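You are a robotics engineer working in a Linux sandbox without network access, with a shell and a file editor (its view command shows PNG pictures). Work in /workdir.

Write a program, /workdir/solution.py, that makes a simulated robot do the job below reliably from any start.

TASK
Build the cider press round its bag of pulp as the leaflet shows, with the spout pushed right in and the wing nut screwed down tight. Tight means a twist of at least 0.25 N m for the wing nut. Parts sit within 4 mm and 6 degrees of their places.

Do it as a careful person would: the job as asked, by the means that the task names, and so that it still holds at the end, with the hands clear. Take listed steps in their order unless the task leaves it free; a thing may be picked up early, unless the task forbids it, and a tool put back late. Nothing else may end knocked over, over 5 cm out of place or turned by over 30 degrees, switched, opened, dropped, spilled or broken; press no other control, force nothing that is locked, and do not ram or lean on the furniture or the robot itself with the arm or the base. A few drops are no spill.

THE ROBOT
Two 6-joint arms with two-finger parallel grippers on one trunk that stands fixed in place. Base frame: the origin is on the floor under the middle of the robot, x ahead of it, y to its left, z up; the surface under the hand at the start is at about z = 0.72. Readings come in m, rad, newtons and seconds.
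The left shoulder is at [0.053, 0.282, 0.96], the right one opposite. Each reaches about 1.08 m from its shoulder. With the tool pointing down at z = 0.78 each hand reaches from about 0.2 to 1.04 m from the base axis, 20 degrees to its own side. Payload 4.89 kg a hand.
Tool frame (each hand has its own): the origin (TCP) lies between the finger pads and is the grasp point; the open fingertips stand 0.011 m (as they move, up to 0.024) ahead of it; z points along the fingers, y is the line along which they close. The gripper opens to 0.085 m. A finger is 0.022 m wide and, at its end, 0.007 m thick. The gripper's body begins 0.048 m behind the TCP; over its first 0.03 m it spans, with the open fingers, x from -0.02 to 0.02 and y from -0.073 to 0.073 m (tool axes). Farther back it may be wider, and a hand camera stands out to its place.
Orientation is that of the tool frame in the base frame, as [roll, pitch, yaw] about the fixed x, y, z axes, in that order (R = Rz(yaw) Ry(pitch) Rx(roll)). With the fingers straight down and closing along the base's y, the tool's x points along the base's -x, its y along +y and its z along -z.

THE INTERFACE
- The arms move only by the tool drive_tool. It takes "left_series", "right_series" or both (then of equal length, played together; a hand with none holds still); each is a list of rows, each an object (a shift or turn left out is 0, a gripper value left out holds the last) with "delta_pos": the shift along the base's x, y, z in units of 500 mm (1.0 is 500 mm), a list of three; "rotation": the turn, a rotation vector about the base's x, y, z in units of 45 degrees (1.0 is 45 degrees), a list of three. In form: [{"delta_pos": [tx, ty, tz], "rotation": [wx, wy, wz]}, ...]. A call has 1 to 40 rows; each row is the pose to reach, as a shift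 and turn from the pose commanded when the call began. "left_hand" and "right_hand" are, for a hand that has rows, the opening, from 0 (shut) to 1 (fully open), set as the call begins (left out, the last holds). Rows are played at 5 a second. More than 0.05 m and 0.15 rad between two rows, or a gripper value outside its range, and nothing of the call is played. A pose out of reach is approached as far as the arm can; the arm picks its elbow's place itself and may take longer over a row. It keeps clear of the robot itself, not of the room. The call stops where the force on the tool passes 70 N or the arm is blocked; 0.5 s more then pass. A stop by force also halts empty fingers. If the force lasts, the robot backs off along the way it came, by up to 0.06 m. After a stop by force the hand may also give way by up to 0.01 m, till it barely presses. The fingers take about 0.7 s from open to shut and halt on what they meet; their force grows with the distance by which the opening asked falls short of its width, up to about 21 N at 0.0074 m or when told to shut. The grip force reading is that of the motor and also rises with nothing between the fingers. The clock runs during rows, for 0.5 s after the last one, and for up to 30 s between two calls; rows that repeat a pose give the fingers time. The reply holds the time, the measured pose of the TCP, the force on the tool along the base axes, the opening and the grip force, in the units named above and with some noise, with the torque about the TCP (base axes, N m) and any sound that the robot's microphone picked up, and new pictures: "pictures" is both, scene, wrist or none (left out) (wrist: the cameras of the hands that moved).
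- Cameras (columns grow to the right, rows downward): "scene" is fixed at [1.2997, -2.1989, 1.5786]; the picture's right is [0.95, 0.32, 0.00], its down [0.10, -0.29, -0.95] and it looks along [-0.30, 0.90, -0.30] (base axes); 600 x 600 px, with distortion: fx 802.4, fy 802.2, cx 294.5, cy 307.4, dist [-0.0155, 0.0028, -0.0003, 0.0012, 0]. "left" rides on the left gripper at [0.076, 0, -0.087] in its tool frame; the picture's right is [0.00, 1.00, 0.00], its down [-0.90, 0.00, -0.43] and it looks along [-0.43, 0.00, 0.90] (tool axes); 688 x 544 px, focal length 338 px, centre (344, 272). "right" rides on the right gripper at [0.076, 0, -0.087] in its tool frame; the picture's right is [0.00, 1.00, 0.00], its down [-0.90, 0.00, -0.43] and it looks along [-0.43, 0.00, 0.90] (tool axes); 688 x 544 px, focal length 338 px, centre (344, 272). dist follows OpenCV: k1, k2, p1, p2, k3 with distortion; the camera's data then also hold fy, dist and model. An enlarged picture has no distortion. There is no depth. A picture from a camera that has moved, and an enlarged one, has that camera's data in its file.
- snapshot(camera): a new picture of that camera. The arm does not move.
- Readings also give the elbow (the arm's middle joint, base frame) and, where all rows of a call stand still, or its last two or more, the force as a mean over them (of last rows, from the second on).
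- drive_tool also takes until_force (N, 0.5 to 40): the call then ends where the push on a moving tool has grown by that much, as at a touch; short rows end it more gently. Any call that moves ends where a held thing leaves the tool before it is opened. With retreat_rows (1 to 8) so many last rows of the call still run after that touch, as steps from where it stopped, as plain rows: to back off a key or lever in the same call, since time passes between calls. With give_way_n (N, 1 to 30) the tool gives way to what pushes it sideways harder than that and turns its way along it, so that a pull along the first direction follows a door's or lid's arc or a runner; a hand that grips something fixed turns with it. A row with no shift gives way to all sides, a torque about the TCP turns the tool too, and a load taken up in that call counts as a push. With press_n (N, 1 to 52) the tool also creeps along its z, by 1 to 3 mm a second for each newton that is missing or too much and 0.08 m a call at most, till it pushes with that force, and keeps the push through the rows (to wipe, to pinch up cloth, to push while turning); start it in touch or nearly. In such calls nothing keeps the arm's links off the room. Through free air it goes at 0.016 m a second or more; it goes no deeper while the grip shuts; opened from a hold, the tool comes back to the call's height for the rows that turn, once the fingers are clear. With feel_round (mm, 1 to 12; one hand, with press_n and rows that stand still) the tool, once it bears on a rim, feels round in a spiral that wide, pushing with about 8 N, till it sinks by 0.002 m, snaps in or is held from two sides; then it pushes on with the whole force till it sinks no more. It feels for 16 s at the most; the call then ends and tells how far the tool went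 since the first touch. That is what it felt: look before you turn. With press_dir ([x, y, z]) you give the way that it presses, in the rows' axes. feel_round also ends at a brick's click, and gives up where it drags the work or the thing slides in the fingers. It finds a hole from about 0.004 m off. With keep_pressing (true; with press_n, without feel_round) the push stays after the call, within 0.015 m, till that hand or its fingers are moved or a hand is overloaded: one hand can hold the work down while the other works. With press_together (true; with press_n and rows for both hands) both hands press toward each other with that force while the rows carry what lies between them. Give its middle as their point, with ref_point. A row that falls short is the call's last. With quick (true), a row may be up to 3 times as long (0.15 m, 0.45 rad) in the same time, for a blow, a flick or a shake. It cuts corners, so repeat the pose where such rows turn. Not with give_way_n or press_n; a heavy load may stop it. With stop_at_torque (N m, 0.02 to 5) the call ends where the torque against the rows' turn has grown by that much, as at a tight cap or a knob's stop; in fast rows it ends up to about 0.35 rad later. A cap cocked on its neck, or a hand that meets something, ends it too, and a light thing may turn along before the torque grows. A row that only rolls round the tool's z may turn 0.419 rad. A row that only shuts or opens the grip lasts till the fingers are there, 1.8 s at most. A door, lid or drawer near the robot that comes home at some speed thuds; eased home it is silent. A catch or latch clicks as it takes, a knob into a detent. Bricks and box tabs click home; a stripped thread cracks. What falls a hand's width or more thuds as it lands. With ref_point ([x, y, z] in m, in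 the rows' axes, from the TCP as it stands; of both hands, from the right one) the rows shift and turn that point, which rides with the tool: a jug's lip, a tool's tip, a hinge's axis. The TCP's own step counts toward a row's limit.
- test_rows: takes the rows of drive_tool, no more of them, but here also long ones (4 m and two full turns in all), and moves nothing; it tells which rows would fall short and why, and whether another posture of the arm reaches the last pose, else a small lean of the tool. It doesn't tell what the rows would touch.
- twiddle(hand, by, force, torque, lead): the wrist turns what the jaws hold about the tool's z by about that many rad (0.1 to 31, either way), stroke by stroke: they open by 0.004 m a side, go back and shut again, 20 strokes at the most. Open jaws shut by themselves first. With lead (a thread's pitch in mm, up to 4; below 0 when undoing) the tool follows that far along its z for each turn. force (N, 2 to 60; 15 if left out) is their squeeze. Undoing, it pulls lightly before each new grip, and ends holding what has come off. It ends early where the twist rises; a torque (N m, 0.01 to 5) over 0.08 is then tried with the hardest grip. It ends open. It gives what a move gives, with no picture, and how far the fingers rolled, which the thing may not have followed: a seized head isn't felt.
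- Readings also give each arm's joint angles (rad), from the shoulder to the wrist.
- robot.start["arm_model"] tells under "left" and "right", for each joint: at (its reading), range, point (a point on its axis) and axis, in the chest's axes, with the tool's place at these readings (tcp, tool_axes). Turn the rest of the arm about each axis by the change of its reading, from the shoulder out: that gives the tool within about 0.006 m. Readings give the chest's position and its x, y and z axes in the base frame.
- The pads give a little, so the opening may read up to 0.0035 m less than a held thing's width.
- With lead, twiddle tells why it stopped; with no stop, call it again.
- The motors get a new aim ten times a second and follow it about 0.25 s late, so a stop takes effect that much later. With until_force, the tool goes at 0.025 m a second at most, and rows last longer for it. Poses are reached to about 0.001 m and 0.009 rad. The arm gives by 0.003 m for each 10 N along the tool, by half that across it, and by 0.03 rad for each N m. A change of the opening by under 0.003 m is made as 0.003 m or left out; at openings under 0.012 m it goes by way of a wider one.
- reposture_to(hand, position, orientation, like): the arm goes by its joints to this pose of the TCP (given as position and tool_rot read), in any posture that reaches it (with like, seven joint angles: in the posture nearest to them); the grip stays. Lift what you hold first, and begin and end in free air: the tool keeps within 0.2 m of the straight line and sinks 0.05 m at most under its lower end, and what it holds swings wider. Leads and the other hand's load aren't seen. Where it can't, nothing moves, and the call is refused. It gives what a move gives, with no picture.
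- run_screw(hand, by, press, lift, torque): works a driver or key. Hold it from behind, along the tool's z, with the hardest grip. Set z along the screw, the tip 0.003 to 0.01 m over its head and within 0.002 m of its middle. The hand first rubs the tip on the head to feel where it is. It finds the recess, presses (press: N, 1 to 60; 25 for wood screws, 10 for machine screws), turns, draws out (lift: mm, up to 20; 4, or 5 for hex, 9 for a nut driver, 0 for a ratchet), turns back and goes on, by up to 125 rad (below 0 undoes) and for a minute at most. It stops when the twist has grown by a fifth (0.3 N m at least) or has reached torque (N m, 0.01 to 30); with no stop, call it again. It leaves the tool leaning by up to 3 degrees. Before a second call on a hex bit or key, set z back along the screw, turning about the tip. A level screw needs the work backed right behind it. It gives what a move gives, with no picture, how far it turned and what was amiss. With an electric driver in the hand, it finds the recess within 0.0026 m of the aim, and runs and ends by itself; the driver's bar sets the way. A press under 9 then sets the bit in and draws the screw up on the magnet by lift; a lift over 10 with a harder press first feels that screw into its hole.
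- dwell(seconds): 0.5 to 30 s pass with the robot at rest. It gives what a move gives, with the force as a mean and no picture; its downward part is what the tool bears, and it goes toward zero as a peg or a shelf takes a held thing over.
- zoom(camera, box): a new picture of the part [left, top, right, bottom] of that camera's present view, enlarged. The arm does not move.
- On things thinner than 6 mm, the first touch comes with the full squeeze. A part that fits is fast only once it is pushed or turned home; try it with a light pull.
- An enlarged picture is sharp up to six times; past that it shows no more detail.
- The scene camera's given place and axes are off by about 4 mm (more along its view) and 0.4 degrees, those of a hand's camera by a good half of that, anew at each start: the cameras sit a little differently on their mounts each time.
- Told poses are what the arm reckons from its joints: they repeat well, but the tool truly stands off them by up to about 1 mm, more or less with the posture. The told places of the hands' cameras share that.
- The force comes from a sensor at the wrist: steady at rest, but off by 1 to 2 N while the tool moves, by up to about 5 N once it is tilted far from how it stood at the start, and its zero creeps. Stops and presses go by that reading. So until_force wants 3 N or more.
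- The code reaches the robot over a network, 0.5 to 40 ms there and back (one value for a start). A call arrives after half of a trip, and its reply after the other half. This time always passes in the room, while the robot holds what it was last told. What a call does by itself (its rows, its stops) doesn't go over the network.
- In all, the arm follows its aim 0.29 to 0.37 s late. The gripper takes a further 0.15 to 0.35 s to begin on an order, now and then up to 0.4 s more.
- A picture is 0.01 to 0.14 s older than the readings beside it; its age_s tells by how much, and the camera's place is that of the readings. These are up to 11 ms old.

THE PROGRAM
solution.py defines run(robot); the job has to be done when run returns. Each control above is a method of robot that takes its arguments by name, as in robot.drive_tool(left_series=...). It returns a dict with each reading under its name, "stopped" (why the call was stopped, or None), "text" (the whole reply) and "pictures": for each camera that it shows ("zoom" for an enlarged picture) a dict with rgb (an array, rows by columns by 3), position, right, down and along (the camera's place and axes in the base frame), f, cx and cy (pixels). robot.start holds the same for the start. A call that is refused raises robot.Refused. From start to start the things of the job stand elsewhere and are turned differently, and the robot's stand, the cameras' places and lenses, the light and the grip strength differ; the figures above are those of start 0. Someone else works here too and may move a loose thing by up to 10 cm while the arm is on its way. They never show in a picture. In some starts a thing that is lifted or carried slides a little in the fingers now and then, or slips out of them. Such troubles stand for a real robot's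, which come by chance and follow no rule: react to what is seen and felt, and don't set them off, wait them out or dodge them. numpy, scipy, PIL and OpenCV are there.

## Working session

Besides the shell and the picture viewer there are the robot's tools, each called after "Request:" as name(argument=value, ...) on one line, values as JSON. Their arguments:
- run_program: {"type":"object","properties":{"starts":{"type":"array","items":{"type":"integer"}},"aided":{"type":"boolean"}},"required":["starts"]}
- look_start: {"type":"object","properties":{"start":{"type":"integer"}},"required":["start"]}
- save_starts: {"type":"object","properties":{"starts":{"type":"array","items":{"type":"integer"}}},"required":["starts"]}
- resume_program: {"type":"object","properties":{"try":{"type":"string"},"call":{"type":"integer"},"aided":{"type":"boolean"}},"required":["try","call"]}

Start 0 reads:
time_s: 0.0
left_position: [0.4954, 0.2625, 1.1173]
left_tool_rot: [3.141, 0.0, 3.141]
left_ft_force: [0.0, 0.0, 0.0]
left_moment: [0.0, 0.0, 0.0]
left_width: 0.0853
left_finger_force: 0.0
left_joint angles: [0.054, -0.113, 0.0, 1.744, 1.628, 1.571, 0.054]
left_elbow: [0.0109, 0.4162, 1.382]
right_position: [0.5841, -0.1967, 1.0468]
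right_tool_rot: [-3.142, 0.0, 3.142]
right_ft_force: [0.0, 0.0, 0.0]
right_moment: [0.0, 0.0, 0.0]
right_width: 0.0853
right_finger_force: 0.1
right_joint angles: [0.166, 0.171, 0.0, 1.632, 1.803, 1.571, 0.166]
right_elbow: [0.1299, -0.4011, 1.3792]
chest position: [0.0001, -0.0001, 0.9601]
chest axes: [[1.0, 0.0, 0.0], [0.0, 1.0, 0.0], [0.0, 0.0, 1.0]]
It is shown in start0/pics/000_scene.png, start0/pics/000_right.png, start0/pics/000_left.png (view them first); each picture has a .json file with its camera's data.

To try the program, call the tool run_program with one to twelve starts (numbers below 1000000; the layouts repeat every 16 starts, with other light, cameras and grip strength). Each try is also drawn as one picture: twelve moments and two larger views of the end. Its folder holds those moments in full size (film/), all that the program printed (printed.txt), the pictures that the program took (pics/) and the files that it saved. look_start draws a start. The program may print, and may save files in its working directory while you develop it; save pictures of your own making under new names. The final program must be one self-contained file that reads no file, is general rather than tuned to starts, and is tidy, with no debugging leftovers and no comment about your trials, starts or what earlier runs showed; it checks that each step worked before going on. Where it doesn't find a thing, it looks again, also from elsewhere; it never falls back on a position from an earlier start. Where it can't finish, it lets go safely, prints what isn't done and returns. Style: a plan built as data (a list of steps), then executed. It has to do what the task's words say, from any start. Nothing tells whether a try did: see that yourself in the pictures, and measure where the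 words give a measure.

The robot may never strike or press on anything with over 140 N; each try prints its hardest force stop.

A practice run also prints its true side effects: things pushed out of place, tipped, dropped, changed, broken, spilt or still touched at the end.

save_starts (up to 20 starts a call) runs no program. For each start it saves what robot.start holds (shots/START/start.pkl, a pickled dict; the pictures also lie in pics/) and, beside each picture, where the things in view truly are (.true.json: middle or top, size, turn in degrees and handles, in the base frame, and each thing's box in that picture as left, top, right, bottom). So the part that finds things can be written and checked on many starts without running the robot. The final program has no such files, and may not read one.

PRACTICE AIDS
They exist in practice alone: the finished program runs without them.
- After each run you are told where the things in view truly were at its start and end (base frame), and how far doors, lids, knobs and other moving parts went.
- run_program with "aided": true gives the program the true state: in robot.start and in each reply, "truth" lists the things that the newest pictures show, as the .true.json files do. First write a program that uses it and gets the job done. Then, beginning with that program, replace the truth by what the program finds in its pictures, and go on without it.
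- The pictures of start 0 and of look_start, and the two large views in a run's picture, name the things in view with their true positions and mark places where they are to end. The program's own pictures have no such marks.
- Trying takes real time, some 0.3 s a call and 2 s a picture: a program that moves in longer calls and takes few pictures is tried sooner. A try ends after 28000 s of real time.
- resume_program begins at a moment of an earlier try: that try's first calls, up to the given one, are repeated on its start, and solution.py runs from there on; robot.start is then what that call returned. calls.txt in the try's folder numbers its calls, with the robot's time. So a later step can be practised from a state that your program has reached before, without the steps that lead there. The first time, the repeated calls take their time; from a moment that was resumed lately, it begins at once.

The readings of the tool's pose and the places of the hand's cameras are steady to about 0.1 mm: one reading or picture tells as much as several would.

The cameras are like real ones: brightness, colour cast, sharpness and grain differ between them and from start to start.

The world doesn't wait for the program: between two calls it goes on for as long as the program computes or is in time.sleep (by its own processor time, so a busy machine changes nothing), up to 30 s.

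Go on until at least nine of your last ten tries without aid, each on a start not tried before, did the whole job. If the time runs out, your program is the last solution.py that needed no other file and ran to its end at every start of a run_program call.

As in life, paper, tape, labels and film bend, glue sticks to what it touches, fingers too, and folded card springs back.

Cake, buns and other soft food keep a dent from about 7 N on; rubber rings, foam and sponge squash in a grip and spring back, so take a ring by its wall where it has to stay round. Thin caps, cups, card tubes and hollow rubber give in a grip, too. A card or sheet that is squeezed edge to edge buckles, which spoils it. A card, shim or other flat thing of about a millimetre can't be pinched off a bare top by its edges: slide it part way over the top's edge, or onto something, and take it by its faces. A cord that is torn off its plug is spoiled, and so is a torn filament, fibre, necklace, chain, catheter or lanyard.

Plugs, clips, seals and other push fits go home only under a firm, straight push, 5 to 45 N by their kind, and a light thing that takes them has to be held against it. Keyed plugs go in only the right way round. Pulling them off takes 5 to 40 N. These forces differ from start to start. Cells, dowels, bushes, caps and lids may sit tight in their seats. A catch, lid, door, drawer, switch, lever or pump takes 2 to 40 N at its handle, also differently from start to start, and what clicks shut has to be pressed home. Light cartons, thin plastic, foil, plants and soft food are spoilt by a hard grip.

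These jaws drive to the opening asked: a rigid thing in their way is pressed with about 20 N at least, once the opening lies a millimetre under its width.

```bash
cd /workdir; ls -laR . | head -50; cat start0/pics/*.json; nproc; free -g; python3 -V
```

```text
.:
total 16
drwxr-xr-x  4 agent agent 4096 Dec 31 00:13 .
drwxr-xr-x 22 root  root  4096 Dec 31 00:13 ..
drwxr-xr-x  2 agent agent 4096 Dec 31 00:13 pics
drwxr-xr-x  3 agent agent 4096 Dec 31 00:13 start0

./pics:
total 8
drwxr-xr-x 2 agent agent 4096 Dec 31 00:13 .
drwxr-xr-x 4 agent agent 4096 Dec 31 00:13 ..

./start0:
total 12
drwxr-xr-x 3 agent agent 4096 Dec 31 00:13 .
drwxr-xr-x 4 agent agent 4096 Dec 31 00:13 ..
drwxr-xr-x 2 agent agent 4096 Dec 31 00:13 pics

./start0/pics:
total 1404
drwxr-xr-x 2 agent agent   4096 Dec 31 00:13 .
drwxr-xr-x 3 agent agent   4096 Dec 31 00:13 ..
-rw-r--r-- 1 agent agent    190 Jan  1  1970 000_left.json
-rw-r--r-- 1 agent agent 443504 Jan  1  1970 000_left.png
-rw-r--r-- 1 agent agent    194 Jan  1  1970 000_right.json
-rw-r--r-- 1 agent agent 429517 Jan  1  1970 000_right.png
-rw-r--r-- 1 agent agent    276 Jan  1  1970 000_scene.json
-rw-r--r-- 1 agent agent 538335 Jan  1  1970 000_scene.png
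{"position": [0.4184, 0.2627, 1.2039], "right": [-0.0, 1.0, 0.0003], "down": [0.9017, -0.0, 0.4325], "along": [0.4325, 0.0004, -0.9017], "f": 337.9, "cx": 344.0, "cy": 272.0, "age_s": 0.033}{"position": [0.5086, -0.1971, 1.134], "right": [0.0003, 1.0, -0.0], "down": [0.9017, -0.0003, 0.4325], "along": [0.4325, -0.0001, -0.9017], "f": 337.9, "cx": 344.0, "cy": 272.0, "age_s": 0.043}{"position": [1.2997, -2.1989, 1.5786], "right": [0.9478, 0.319, 0.0], "down": [0.0971, -0.2886, -0.9525], "along": [-0.3038, 0.9027, -0.3045], "f": 802.4, "cx": 294.5, "cy": 307.4, "fy": 802.2, "dist": [-0.0155, 0.0028, -0.0003, 0.0012, 0], "model": "radial", "age_s": 0.076}2
               total        used        free      shared  buff/cache   available
Mem:               3           0           3           0           0           3
Swap:              0           0           0
Python 3.13.15
```

View /workdir/start0/pics/000_scene.png

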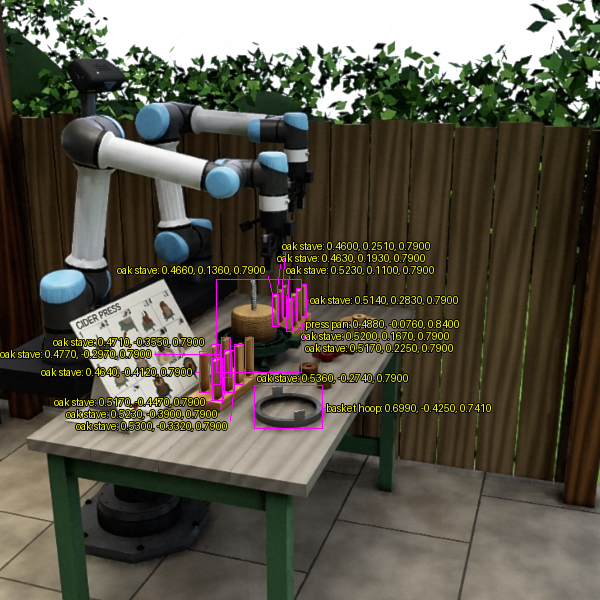

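View /workdir/start0/pics/000_right.png

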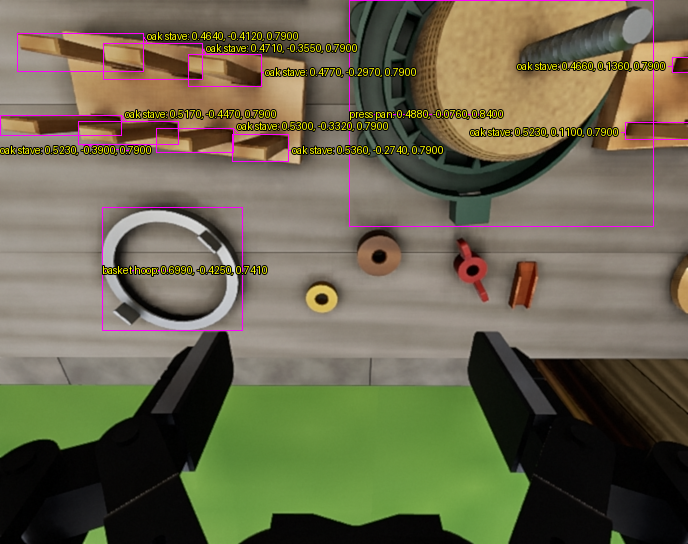

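View /workdir/start0/pics/000_left.png

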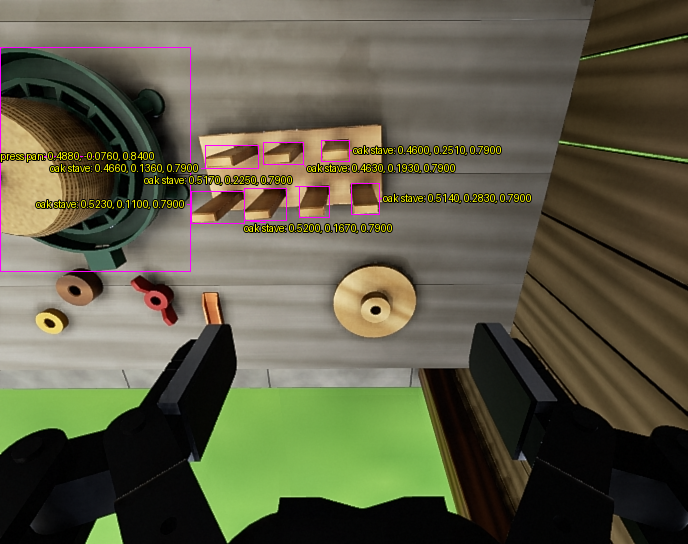

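Request:
save_starts(starts=[0,1,2,3,4,5,6,7,8,9,10,11,12,13,14,15])

```text
shots/0: start.pkl, pics/000_scene.true.json, pics/000_right.true.json, pics/000_left.true.json
shots/1: start.pkl, pics/000_scene.true.json, pics/000_right.true.json, pics/000_left.true.json
shots/2: start.pkl, pics/000_scene.true.json, pics/000_right.true.json, pics/000_left.true.json
shots/3: start.pkl, pics/000_scene.true.json, pics/000_right.true.json, pics/000_left.true.json
shots/4: start.pkl, pics/000_scene.true.json, pics/000_right.true.json, pics/000_left.true.json
shots/5: start.pkl, pics/000_scene.true.json, pics/000_right.true.json, pics/000_left.true.json
shots/6: start.pkl, pics/000_scene.true.json, pics/000_right.true.json, pics/000_left.true.json
shots/7: start.pkl, pics/000_scene.true.json, pics/000_right.true.json, pics/000_left.true.json
shots/8: start.pkl, pics/000_scene.true.json, pics/000_right.true.json, pics/000_left.true.json
shots/9: start.pkl, pics/000_scene.true.json, pics/000_right.true.json, pics/000_left.true.json
shots/10: start.pkl, pics/000_scene.true.json, pics/000_right.true.json, pics/000_left.true.json
shots/11: start.pkl, pics/000_scene.true.json, pics/000_right.true.json, pics/000_left.true.json
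shots/12: start.pkl, pics/000_scene.true.json, pics/000_right.true.json, pics/000_left.true.json
shots/13: start.pkl, pics/000_scene.true.json, pics/000_right.true.json, pics/000_left.true.json
shots/14: start.pkl, pics/000_scene.true.json, pics/000_right.true.json, pics/000_left.true.json
shots/15: start.pkl, pics/000_scene.true.json, pics/000_right.true.json, pics/000_left.true.json
```

```bash
cd /workdir; cat > solution.py <<'EOF'
import numpy as np
from PIL import Image
def run(robot):
    print({k:v for k,v in robot.start.items() if k!='pictures'})
    for i,b in enumerate([[60,270,210,420],[70,280,150,360],[120,275,200,355],[80,340,160,420],[125,335,205,415],[190,260,390,460],[210,270,310,370]]):
        r=robot.zoom(camera='scene',box=b)
        p=r['pictures']['zoom']
        print(p['rgb'].shape, {k:v for k,v in p.items() if k!='rgb'})
        Image.fromarray(p['rgb']).save(f'z{i}.png')
    print(r)
EOF
```

```text
(no output)
```

Request:
run_program(starts=[0], aided=true)

```text
start 0: the program ran to its end; ended at 1 s after 7 calls; force stops 0; side effects: none; picture: runs/002_start0/film.png
truly, at the start (base frame, m): press pan middle [0.488, -0.076, 0.84], turned 95.0 degrees; oak stave middle [0.517, -0.447, 0.79], turned 174.0 degrees; oak stave middle [0.523, -0.39, 0.79], turned 174.0 degrees; oak stave middle [0.53, -0.332, 0.79], turned 174.0 degrees; oak stave middle [0.536, -0.274, 0.79], turned 174.0 degrees; oak stave middle [0.464, -0.412, 0.79], turned 174.0 degrees; oak stave middle [0.471, -0.355, 0.79], turned 174.0 degrees; oak stave middle [0.477, -0.297, 0.79], turned 174.0 degrees; oak stave middle [0.523, 0.11, 0.79], turned -177.0 degrees; oak stave middle [0.52, 0.167, 0.79], turned -177.0 degrees; oak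 stave middle [0.517, 0.225, 0.79], turned -177.0 degrees; oak stave middle [0.514, 0.283, 0.79], turned -177.0 degrees; oak stave middle [0.466, 0.136, 0.79], turned -177.0 degrees; oak stave middle [0.463, 0.193, 0.79], turned -177.0 degrees; oak stave middle [0.46, 0.251, 0.79], turned -177.0 degrees; basket hoop middle [0.699, -0.425, 0.741], turned -52.0 degrees
truly, at the end (base frame, m): press pan middle [0.488, -0.076, 0.84], turned 95.0 degrees; oak stave middle [0.517, -0.447, 0.79], turned 174.0 degrees; oak stave middle [0.523, -0.39, 0.79], turned 174.0 degrees; oak stave middle [0.53, -0.332, 0.79], turned 174.0 degrees; oak stave middle [0.536, -0.274, 0.79], turned 174.0 degrees; oak stave middle [0.464, -0.412, 0.79], turned 174.0 degrees; oak stave middle [0.471, -0.355, 0.79], turned 174.0 degrees; oak stave middle [0.477, -0.297, 0.79], turned 174.0 degrees; oak stave middle [0.523, 0.11, 0.79], turned -177.0 degrees; oak stave middle [0.52, 0.167, 0.79], turned -177.0 degrees; oak stave middle [0.517, 0.225, 0.79], turned -177.0 degrees; oak stave middle [0.514, 0.283, 0.79], turned -177.0 degrees; oak stave middle [0.466, 0.136, 0.79], turned -177.0 degrees; oak stave middle [0.463, 0.193, 0.79], turned -177.0 degrees; oak stave middle [0.46, 0.251, 0.79], turned -177.0 degrees; basket hoop middle [0.699, -0.425, 0.741], turned -52.0 degrees
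27, 0.128], 'yaw': 174.0, 'tilt': 0, 'foot_top_z': [0.726, 0.854]}, {'name': 'oak stave', 'centre': [0.523, 0.11, 0.79], 'size': [0.01, 0.027, 0.128], 'yaw': -177.0, 'tilt': 0, 'foot_top_z': [0.726, 0.854]}, {'name': 'oak stave', 'centre': [0.52, 0.167, 0.79], 'size': [0.01, 0.027, 0.128], 'yaw': -177.0, 'tilt': 0, 'foot_top_z': [0.726, 0.854]}, {'name': 'oak stave', 'centre': [0.517, 0.225, 0.79], 'size': [0.01, 0.027, 0.128], 'yaw': -177.0, 'tilt': 0, 'foot_top_z': [0.726, 0.854]}, {'name': 'oak stave', 'centre': [0.514, 0.283, 0.79], 'size': [0.01, 0.027, 0.128], 'yaw': -177.0, 'tilt': 0, 'foot_top_z': [0.726, 0.854]}, {'name': 'oak stave', 'centre': [0.466, 0.136, 0.79], 'size': [0.01, 0.027, 0.128], 'yaw': -177.0, 'tilt': 0, 'foot_top_z': [0.726, 0.854]}, {'name': 'oak stave', 'centre': [0.463, 0.193, 0.79], 'size': [0.01, 0.027, 0.128], 'yaw': -177.0, 'tilt': 0, 'foot_top_z': [0.726, 0.854]}, {'name': 'oak stave', 'centre': [0.46, 0.251, 0.79], 'size': [0.01, 0.027, 0.128], 'yaw': -177.0, 'tilt': 0, 'foot_top_z': [0.726, 0.854]}, {'name': 'basket hoop', 'centre': [0.699, -0.425, 0.741], 'size': [0.172, 0.172, 0.043], 'yaw': -52.0, 'tilt': 0, 'foot_top_z': [0.72, 0.763]}], 'pictures': {'zoom': {'position': array([ 1.2997, -2.1989,  1.5786]), 'right': array([0.9478, 0.319 , 0.    ]), 'down': array([ 0.0971, -0.2886, -0.9525]), 'along': array([-0.3038,  0.9027, -0.3045]), 'f': 4808.8, 'cx': 506.9, 'cy': 224.4, 'age_s': 0.088, 'rgb': array([[[ 26,  28,  27],
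        [ 21,  19,  20],
        [ 22,  22,  21],
        ...,
        [ 46,  34,  18],
        [ 47,  34,  19],
        [ 46,  33,  20]],

       [[ 20,  19,  20],
        [ 21,  20,  21],
        [ 23,  21,  22],
        ...,
        [ 45,  33,  19],
        [ 45,  32,  19],
        [ 45,  32,  19]],

       [[ 25,  25,  25],
        [ 22,  21,  22],
        [ 22,  20,  21],
        ...,
        [ 47,  33,  20],
        [ 45,  32,  19],
        [ 44,  32,  18]],

       ...,

       [[115, 112, 102],
        [187, 182, 173],
        [190, 185, 175],
        ...,
        [ 60,  34,  16],
        [ 63,  38,  20],
        [ 66,  40,  22]],

       [[108, 103,  93],
        [153, 148, 139],
        [194, 189, 179],
        ...,
        [ 61,  35,  17],
        [ 64,  39,  21],
        [ 66,  41,  21]],

       [[149, 144, 133],
        [126, 121, 111],
        [199, 193, 184],
        ...,
        [ 63,  37,  19],
        [ 62,  37,  19],
        [ 63,  37,  18]]], shape=(600, 600, 3), dtype=uint8)}}}
```

```bash
cd /workdir; ls -R runs | head -50; head -c 3000 runs/002_start0/printed.txt; cat shots/0/pics/000_scene.true.json | head -c 1500
```

```text
runs:
002_start0

runs/002_start0:
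calls.txt
film
film.png
pics
printed.txt
solution.py
z0.png
z1.png
z2.png
z3.png
z4.png
z5.png
z6.png

runs/002_start0/film:
00_0s.png
01_0s.png
02_0s.png
03_0s.png
04_0s.png
05_0s.png
06_1s.png
07_1s.png
08_1s.png
09_1s.png
10_1s.png
11_1s.png

runs/002_start0/pics:
000_left.json
000_left.png
000_right.json
000_right.png
000_scene.json
000_scene.png
001_zoom.json
001_zoom.png
002_zoom.json
002_zoom.png
003_zoom.json
003_zoom.png
004_zoom.json
004_zoom.png
005_zoom.json
005_zoom.png
006_zoom.json
{'stopped': None, 'text': 'time_s: 0.0\nleft_position: [0.4954, 0.2625, 1.1173]\nleft_tool_rot: [3.141, 0.0, 3.141]\nleft_ft_force: [0.0, 0.0, 0.0]\nleft_moment: [0.0, 0.0, 0.0]\nleft_width: 0.0853\nleft_finger_force: 0.0\nleft_joint angles: [0.054, -0.113, 0.0, 1.744, 1.628, 1.571, 0.054]\nleft_elbow: [0.0109, 0.4162, 1.382]\nright_position: [0.5841, -0.1967, 1.0468]\nright_tool_rot: [-3.142, 0.0, 3.142]\nright_ft_force: [0.0, 0.0, 0.0]\nright_moment: [0.0, 0.0, 0.0]\nright_width: 0.0853\nright_finger_force: 0.1\nright_joint angles: [0.166, 0.171, 0.0, 1.632, 1.803, 1.571, 0.166]\nright_elbow: [0.1299, -0.4011, 1.3792]\nchest position: [0.0001, -0.0001, 0.9601]\nchest axes: [[1.0, 0.0, 0.0], [0.0, 1.0, 0.0], [0.0, 0.0, 1.0]]', 'time_s': 0.0, 'left_position': [0.4954, 0.2625, 1.1173], 'left_tool_rot': [3.141, 0.0, 3.141], 'left_ft_force': [0.0, 0.0, 0.0], 'left_moment': [0.0, 0.0, 0.0], 'left_width': 0.0853, 'left_finger_force': 0.0, 'left_joint angles': [0.054, -0.113, 0.0, 1.744, 1.628, 1.571, 0.054], 'left_elbow': [0.0109, 0.4162, 1.382], 'right_position': [0.5841, -0.1967, 1.0468], 'right_tool_rot': [-3.142, 0.0, 3.142], 'right_ft_force': [0.0, 0.0, 0.0], 'right_moment': [0.0, 0.0, 0.0], 'right_width': 0.0853, 'right_finger_force': 0.1, 'right_joint angles': [0.166, 0.171, 0.0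, 1.632, 1.803, 1.571, 0.166], 'right_elbow': [0.1299, -0.4011, 1.3792], 'chest position': [0.0001, -0.0001, 0.9601], 'chest axes': [[1.0, 0.0, 0.0], [0.0, 1.0, 0.0], [0.0, 0.0, 1.0]], 'truth': [{'name': 'press pan', 'centre': [0.488, -0.076, 0.84], 'size': [0.23, 0.255, 0.241], 'yaw': 95.0, 'tilt': 0, 'foot_top_z': [0.72, 0.961]}, {'name': 'oak stave', 'centre': [0.517, -0.447, 0.79], 'size': [0.01, 0.027, 0.128], 'yaw': 174.0, 'tilt': 0, 'foot_top_z': [0.726, 0.854]}, {'name': 'oak stave', 'centre': [0.523, -0.39, 0.79], 'size': [0.01, 0.027, 0.128], 'yaw': 174.0, 'tilt': 0, 'foot_top_z': [0.726, 0.854]}, {'name': 'oak stave', 'centre': [0.53, -0.332, 0.79], 'size': [0.01, 0.027, 0.128], 'yaw': 174.0, 'tilt': 0, 'foot_top_z': [0.726, 0.854]}, {'name': 'oak stave', 'centre': [0.536, -0.274, 0.79], 'size': [0.01, 0.027, 0.128], 'yaw': 174.0, 'tilt': 0, 'foot_top_z': [0.726, 0.854]}, {'name': 'oak stave', 'centre': [0.464, -0.412, 0.79], 'size': [0.01, 0.027, 0.128], 'yaw': 174.0, 'tilt': 0, 'foot_top_z': [0.726, 0.854]}, {'name': 'oak stave', 'centre': [0.471, -0.355, 0.79], 'size': [0.01, 0.027, 0.128], 'yaw': 174.0, 'tilt': 0, 'foot_top_z': [0.726, 0.854]}, {'name': 'oak stave', 'centre': [0.477, -0.297, 0.79], 'size': [0.01, 0.027, 0.128], 'yaw': 174.0, 'tilt': 0, 'foot_top_z': [0.726, 0.854]}, {'name': 'oak stave', 'centre': [0.523, 0.11, 0.79], 'size': [0.01, 0.027, 0.128], 'yaw': -177.0, 'tilt': 0, 'foot_top_z': [0.726, 0.854]}, {'name': 'oak stave', 'centre': [0.52, 0.167, 0.79], 'size': [0.01, 0.027, 0.128], 'yaw': -177.0, 'tilt': 0, 'foot_top_z': [0.726, 0.854]}, {'name': 'oak stave', 'centre': [0.517, 0.225, 0.79], 'size': [0.01, 0.027, 0.128], 'yaw': -177.0, '{"time_s": 0.0, "things": [{"name": "press pan", "centre": [0.488, -0.076, 0.84], "size": [0.23, 0.255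, 0.241], "yaw": 95.0, "tilt": 0, "foot_top_z": [0.72, 0.961], "box": [216, 279, 301, 372]}, {"name": "oak stave", "centre": [0.517, -0.447, 0.79], "size": [0.01, 0.027, 0.128], "yaw": 174.0, "tilt": 0, "foot_top_z": [0.726, 0.854], "box": [212, 358, 222, 400]}, {"name": "oak stave", "centre": [0.523, -0.39, 0.79], "size": [0.01, 0.027, 0.128], "yaw": 174.0, "tilt": 0, "foot_top_z": [0.726, 0.854], "box": [224, 350, 234, 392]}, {"name": "oak stave", "centre": [0.53, -0.332, 0.79], "size": [0.01, 0.027, 0.128], "yaw": 174.0, "tilt": 0, "foot_top_z": [0.726, 0.854], "box": [234, 344, 243, 384]}, {"name": "oak stave", "centre": [0.536, -0.274, 0.79], "size": [0.01, 0.027, 0.128], "yaw": 174.0, "tilt": 0, "foot_top_z": [0.726, 0.854], "box": [245, 337, 253, 377]}, {"name": "oak stave", "centre": [0.464, -0.412, 0.79], "size": [0.01, 0.027, 0.128], "yaw": 174.0, "tilt": 0, "foot_top_z": [0.726, 0.854], "box": [199, 351, 209, 392]}, {"name": "oak stave", "centre": [0.471, -0.355, 0.79], "size": [0.01, 0.027, 0.128], "yaw": 174.0, "tilt": 0, "foot_top_z": [0.726, 0.854], "box": [211, 344, 220, 384]}, {"name": "oak stave", "centre": [0.477, -0.297, 0.79], "size": [0.01, 0.027, 0.128], "yaw": 174.0, "tilt": 0, "foot_top_z": [0.726, 0.854], "box": [221, 337, 230, 377]}, {"name": "oak stave", "centre": [0.523, 0.11, 0.79], "size": [0.01, 0.027, 0.128], "yaw": -177.0, "tilt": 0, "foot_to
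```

View /workdir/runs/002_start0/z0.png

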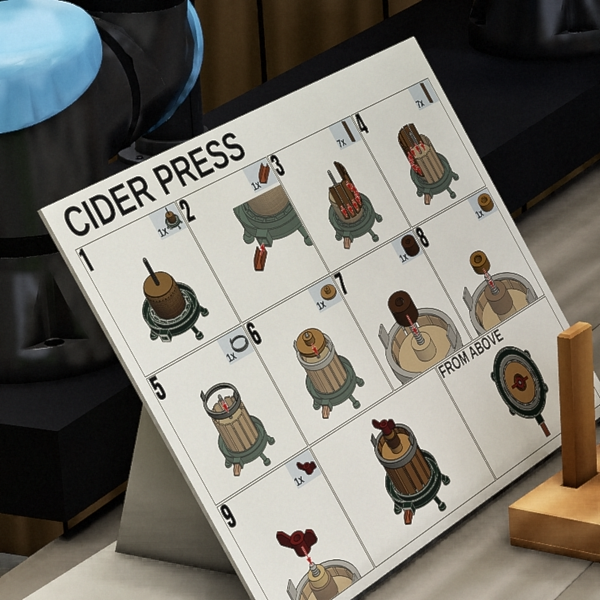

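View /workdir/runs/002_start0/z5.png

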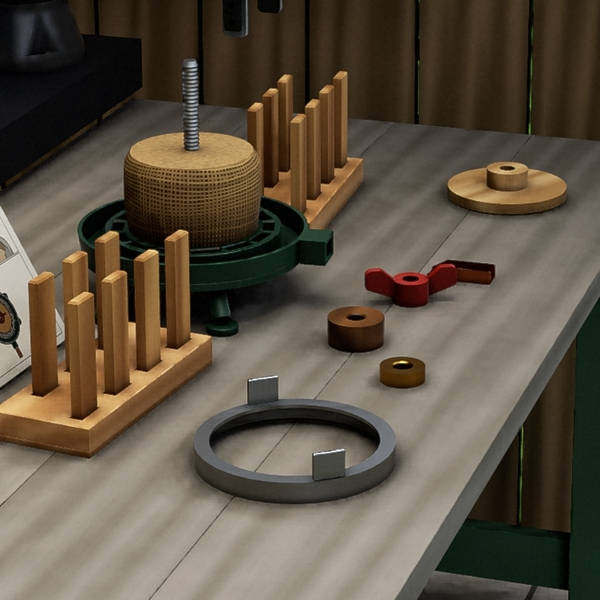

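View /workdir/runs/002_start0/film.png

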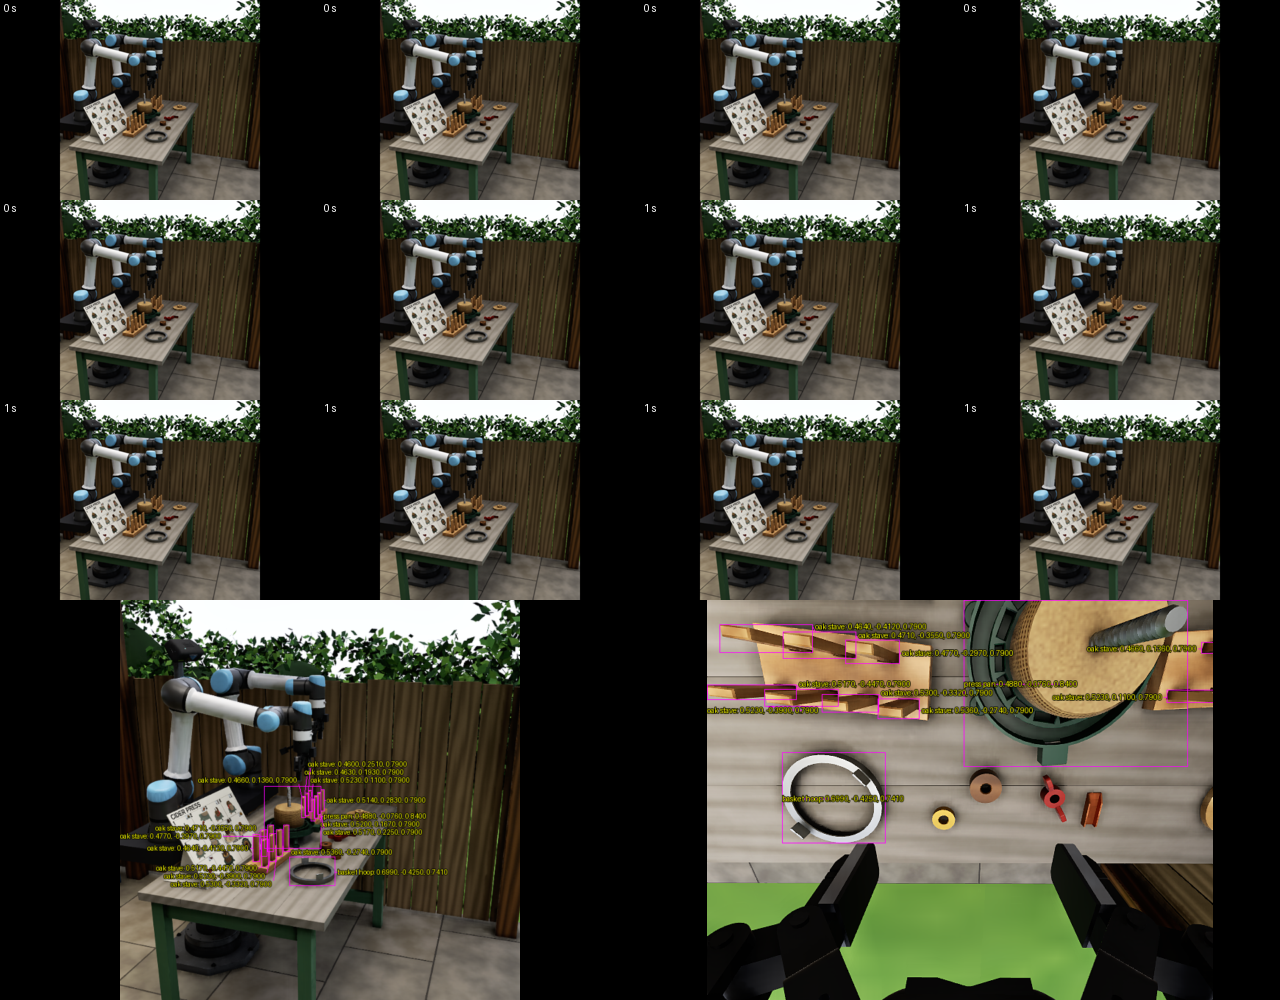

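```bash
cd /workdir; python3 - <<'EOF'
from PIL import Image
import pickle, numpy as np, json
ims=[Image.open(f'runs/002_start0/z{i}.png') for i in (1,2,3,4)]
W=Image.new('RGB',(1200,1200))
for i,im in enumerate(ims): W.paste(im,((i%2)*600,(i//2)*600))
W.save('pics/leaf.png')
for cam in ['scene','left','right']:
    W=Image.new('RGB',(4*450,4*(450 if cam=='scene' else 356)))
    for s in range(16):
        d=pickle.load(open(f'shots/{s}/start.pkl','rb'))
        im=Image.fromarray(d['pictures'][cam]['rgb'])
        h=450 if cam=='scene' else 356
        W.paste(im.resize((450,h),Image.LANCZOS),((s%4)*450,(s//4)*h))
    W.save(f'pics/all_{cam}.png')
print(d.keys())
print(d['arm_model'])
for s in range(16):
    d=pickle.load(open(f'shots/{s}/start.pkl','rb'))
    t={}
    for c in ['scene','left','right']:
        for th in json.load(open(f'shots/{s}/pics/000_{c}.true.json'))['things']:
            t[(th['name'],tuple(th['centre']))]=th
    print(s,d['left_position'],d['right_position'],d['chest position'],np.round(d['pictures']['scene']['position'],2),d['pictures']['left']['f'],d['pictures']['right']['f'])
    for k,th in t.items():
        if th['name']!='oak stave': print('    ',th['name'],th['centre'],th['size'],th['yaw'],th['foot_top_z'])
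    st=[th for th in t.values() if th['name']=='oak stave']
    print('    ',len(st),st[0]['size'],st[0]['foot_top_z'],sorted(set(x['yaw'] for x in st)), np.min([x['centre'] for x in st],0), np.max([x['centre'] for x in st],0))
EOF
```

```text
dict_keys(['stopped', 'text', 'time_s', 'left_position', 'left_tool_rot', 'left_ft_force', 'left_moment', 'left_width', 'left_finger_force', 'left_joint angles', 'left_elbow', 'right_position', 'right_tool_rot', 'right_ft_force', 'right_moment', 'right_width', 'right_finger_force', 'right_joint angles', 'right_elbow', 'chest position', 'chest axes', 'pictures', 'arm_model'])
{'left': {'at': [0.13369, 0.26896, 0.0, 1.39853, 1.66766, 1.5708, 0.13387], 'range': [[-2.96706, 2.96706], [-1.65806, 1.95477], [0.0, 0.0], [0.03491, 2.86234], [-1.15192, 4.76475], [-2.96706, 2.96706], [-3.05433, 3.05433]], 'point': [[0.06, 0.42, 0.0], [0.0416, 0.2832, 0.0], [0.0416, 0.2832, 0.0], [0.171, 0.398, 0.4097], [0.5577, 0.346, 0.3719], [0.5407, 0.2201, 0.3719], [0.6399, 0.2068, 0.2719]], 'axis': [[0.0, 0.0, -1.0], [0.1333, 0.9911, 0.0], [0.0, 0.0, 0.0], [0.1333, 0.9911, 0.0], [-0.1333, -0.9911, 0.0], [0.9911, -0.1333, 0.0002], [-0.0002, 0.0, 1.0]], 'slides': [False, False, False, False, False, False, False], 'tcp': [0.6399, 0.2068, 0.1299], 'tool_axes': [[-1.0, -0.0002, -0.0002], [-0.0002, 1.0, 0.0], [0.0002, 0.0, -1.0]]}, 'right': {'at': [0.03683, 0.2892, 0.0, 1.41215, 1.70117, 1.5708, 0.03665], 'range': [[-2.96706, 2.96706], [-1.65806, 1.95477], [0.0, 0.0], [0.03491, 2.86234], [-1.15192, 4.76475], [-2.96706, 2.96706], [-3.05433, 3.05433]], 'point': [[0.06, -0.42, 0.0], [0.0549, -0.2821, 0.0], [0.0549, -0.2821, 0.0], [0.1808, -0.4085, 0.4074], [0.5692, -0.3942, 0.3563], [0.5646, -0.2673, 0.3563], [0.6645, -0.2636, 0.2563]], 'axis': [[0.0, 0.0, 1.0],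 [-0.0368, 0.9993, 0.0], [0.0, 0.0, 0.0], [-0.0368, 0.9993, 0.0], [0.0368, -0.9993, 0.0], [-0.9993, -0.0368, 0.0001], [-0.0001, 0.0, -1.0]], 'slides': [False, False, False, False, False, False, False], 'tcp': [0.6645, -0.2636, 0.1143], 'tool_axes': [[-1.0, -0.0001, 0.0001], [-0.0001, 1.0, 0.0], [-0.0001, 0.0, -1.0]]}}
0 [0.4954, 0.2625, 1.1173] [0.5841, -0.1967, 1.0468] [0.0001, -0.0001, 0.9601] [ 1.3  -2.2   1.58] 337.9 337.9
     press pan [0.488, -0.076, 0.84] [0.23, 0.255, 0.241] 95.0 [0.72, 0.961]
     basket hoop [0.699, -0.425, 0.741] [0.172, 0.172, 0.043] -52.0 [0.72, 0.763]
     14 [0.01, 0.027, 0.128] [0.726, 0.854] [-177.0, 174.0] [ 0.46  -0.447  0.79 ] [0.536 0.283 0.79 ]
1 [0.5736, 0.1823, 1.0998] [0.641, -0.2166, 1.0483] [0.0001, -0.0, 0.9601] [ 1.3  -0.93  1.36] 337.9 337.9
     press pan [0.577, -0.145, 0.84] [0.23, 0.255, 0.241] 75.0 [0.72, 0.961]
     basket hoop [0.687, -0.582, 0.741] [0.172, 0.172, 0.043] 9.0 [0.72, 0.763]
     14 [0.01, 0.027, 0.128] [0.726, 0.854] [-152.0, 163.0] [ 0.448 -0.528  0.79 ] [0.57 0.26 0.79]
2 [0.6062, 0.1991, 1.1333] [0.5907, -0.2762, 1.1356] [0.0002, -0.0, 0.9597] [ 0.93 -1.05  1.17] 337.9 337.9
     press pan [0.442, -0.096, 0.84] [0.23, 0.255, 0.241] -4.0 [0.72, 0.961]
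     basket hoop [0.764, -0.374, 0.741] [0.172, 0.172, 0.043] 22.0 [0.72, 0.763]
     14 [0.01, 0.027, 0.128] [0.726, 0.854] [-179.0, 179.0] [ 0.524 -0.521  0.79 ] [0.609 0.285 0.79 ]
3 [0.6598, 0.1955, 1.0393] [0.5276, -0.1898, 1.1034] [0.0001, -0.0, 0.9601] [ 0.94 -1.48  1.38] 337.9 337.9
     press pan [0.526, -0.144, 0.84] [0.23, 0.255, 0.241] -89.0 [0.72, 0.961]
     basket hoop [0.705, -0.544, 0.741] [0.172, 0.172, 0.043] 17.0 [0.72, 0.763]
     14 [0.01, 0.027, 0.128] [0.726, 0.854] [154.0, 166.0] [ 0.416 -0.505  0.79 ] [0.548 0.248 0.79 ]
4 [0.5318, 0.1752, 1.1145] [0.5908, -0.3337, 1.1153] [-0.0, -0.0002, 0.9601] [ 0.99 -1.5   1.28] 337.9 337.9
     press pan [0.502, -0.172, 0.84] [0.23, 0.255, 0.241] 107.0 [0.72, 0.961]
     basket hoop [0.75, -0.585, 0.741] [0.172, 0.172, 0.043] -36.0 [0.72, 0.763]
     14 [0.01, 0.027, 0.128] [0.726, 0.854] [158.0, 167.0] [ 0.408 -0.59   0.79 ] [0.575 0.221 0.79 ]
5 [0.5464, 0.125, 1.0406] [0.602, -0.3596, 1.0884] [0.0, 0.0001, 0.96] [ 0.75 -1.22  1.26] 337.9 337.9
     press pan [0.496, -0.193, 0.84] [0.23, 0.255, 0.241] -87.0 [0.72, 0.961]
     basket hoop [0.723, -0.549, 0.741] [0.172, 0.172, 0.043] -134.0 [0.72, 0.763]
     14 [0.01, 0.027, 0.128] [0.726, 0.854] [-174.0, 176.0] [ 0.461 -0.58   0.79 ] [0.561 0.248 0.79 ]
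6 [0.5424, 0.1427, 1.1033] [0.5862, -0.2996, 1.0568] [0.0001, -0.0001, 0.9601] [ 1.09 -1.13  1.18] 337.9 337.9
     press pan [0.565, -0.146, 0.84] [0.23, 0.255, 0.241] 90.0 [0.72, 0.961]
     basket hoop [0.714, -0.527, 0.741] [0.172, 0.172, 0.043] 23.0 [0.72, 0.763]
     14 [0.01, 0.027, 0.128] [0.726, 0.854] [-177.0, -159.0] [ 0.422 -0.486  0.79 ] [0.557 0.214 0.79 ]
7 [0.6112, 0.1451, 1.0377] [0.5007, -0.2522, 1.059] [-0.0002, -0.0, 0.9599] [ 2.02 -1.93  1.51] 337.9 337.9
     press pan [0.568, -0.161, 0.84] [0.23, 0.255, 0.241] -74.0 [0.72, 0.961]
     basket hoop [0.705, -0.628, 0.741] [0.172, 0.172, 0.043] -24.0 [0.72, 0.763]
     14 [0.01, 0.027, 0.128] [0.726, 0.854] [-163.0, 178.0] [ 0.396 -0.526  0.79 ] [0.539 0.23  0.79 ]
8 [0.5671, 0.2937, 1.0697] [0.5189, -0.211, 1.1276] [-0.0002, -0.0001, 0.9601] [ 1.34 -0.96  1.1 ] 337.9 337.9
     press pan [0.533, -0.129, 0.84] [0.23, 0.255, 0.241] 102.0 [0.72, 0.961]
     basket hoop [0.715, -0.465, 0.741] [0.172, 0.172, 0.043] 3.0 [0.72, 0.763]
     14 [0.01, 0.027, 0.128] [0.726, 0.854] [-151.0, 163.0] [ 0.437 -0.501  0.79 ] [0.57  0.245 0.79 ]
9 [0.6724, 0.2859, 1.046] [0.6292, -0.3595, 1.1325] [-0.0001, 0.0001, 0.96] [ 1.38 -1.26  1.42] 337.9 337.9
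     press pan [0.481, -0.154, 0.84] [0.23, 0.255, 0.241] -110.0 [0.72, 0.961]
     basket hoop [0.725, -0.607, 0.741] [0.172, 0.172, 0.043] -104.0 [0.72, 0.763]
     14 [0.01, 0.027, 0.128] [0.726, 0.854] [-166.0, 154.0] [ 0.425 -0.551  0.79 ] [0.57  0.268 0.79 ]
10 [0.6087, 0.3467, 1.126] [0.5492, -0.1142, 1.0396] [0.0, -0.0002, 0.9602] [ 1.95 -1.19  1.22] 337.9 337.9
     press pan [0.423, -0.08, 0.84] [0.23, 0.255, 0.241] 92.0 [0.72, 0.961]
     basket hoop [0.756, -0.434, 0.741] [0.172, 0.172, 0.043] -117.0 [0.72, 0.763]
     14 [0.01, 0.027, 0.128] [0.726, 0.854] [148.0, 179.0] [ 0.406 -0.422  0.79 ] [0.581 0.329 0.79 ]
11 [0.5613, 0.466, 1.0606] [0.5495, -0.1142, 1.0458] [0.0002, 0.0001, 0.9601] [ 1.21 -0.82  1.26] 337.9 337.9
     press pan [0.422, -0.004, 0.84] [0.23, 0.255, 0.241] -18.0 [0.72, 0.961]
     basket hoop [0.789, -0.332, 0.741] [0.172, 0.172, 0.043] 84.0 [0.72, 0.763]
     14 [0.01, 0.027, 0.128] [0.726, 0.854] [-166.0, -156.0] [ 0.465 -0.408  0.79 ] [0.628 0.383 0.79 ]
12 [0.6353, 0.3151, 1.061] [0.5888, -0.2525, 1.0653] [0.0, 0.0001, 0.96] [ 1.41 -0.84  1.29] 337.9 337.9
     press pan [0.69, -0.114, 0.84] [0.23, 0.255, 0.241] 78.0 [0.72, 0.961]
     basket hoop [0.769, -0.507, 0.741] [0.172, 0.172, 0.043] -93.0 [0.72, 0.763]
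     14 [0.01, 0.027, 0.128] [0.726, 0.854] [-171.0, 179.0] [ 0.503 -0.535  0.79 ] [0.632 0.285 0.79 ]
13 [0.4662, 0.0863, 1.1399] [0.5873, -0.3397, 1.0435] [-0.0001, 0.0001, 0.9599] [ 1.29 -1.84  1.53] 337.9 337.9
     press pan [0.688, -0.184, 0.84] [0.23, 0.255, 0.241] 104.0 [0.72, 0.961]
     basket hoop [0.803, -0.55, 0.741] [0.172, 0.172, 0.043] -160.0 [0.72, 0.763]
     14 [0.01, 0.027, 0.128] [0.726, 0.854] [165.0, 180.0] [ 0.522 -0.592  0.79 ] [0.625 0.202 0.79 ]
14 [0.6036, 0.2751, 1.1402] [0.5294, -0.1844, 1.1316] [0.0002, -0.0001, 0.96] [ 1.1  -1.02  1.34] 337.9 337.9
     press pan [0.453, -0.09, 0.84] [0.23, 0.255, 0.241] -94.0 [0.72, 0.961]
     basket hoop [0.738, -0.5, 0.741] [0.172, 0.172, 0.043] -2.0 [0.72, 0.763]
     14 [0.01, 0.027, 0.128] [0.726, 0.854] [-164.0, -160.0] [ 0.502 -0.503  0.79 ] [0.604 0.296 0.79 ]
15 [0.64, 0.2067, 1.0899] [0.6644, -0.2636, 1.0743] [-0.0001, 0.0001, 0.96] [ 1.39 -0.95  1.32] 337.9 337.9
     press pan [0.684, -0.173, 0.84] [0.23, 0.255, 0.241] 2.0 [0.72, 0.961]
     basket hoop [0.89, -0.596, 0.741] [0.172, 0.172, 0.043] 19.0 [0.72, 0.763]
     14 [0.01, 0.027, 0.128] [0.726, 0.854] [-176.0, 179.0] [ 0.541 -0.529  0.79 ] [0.745 0.228 0.79 ]
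```

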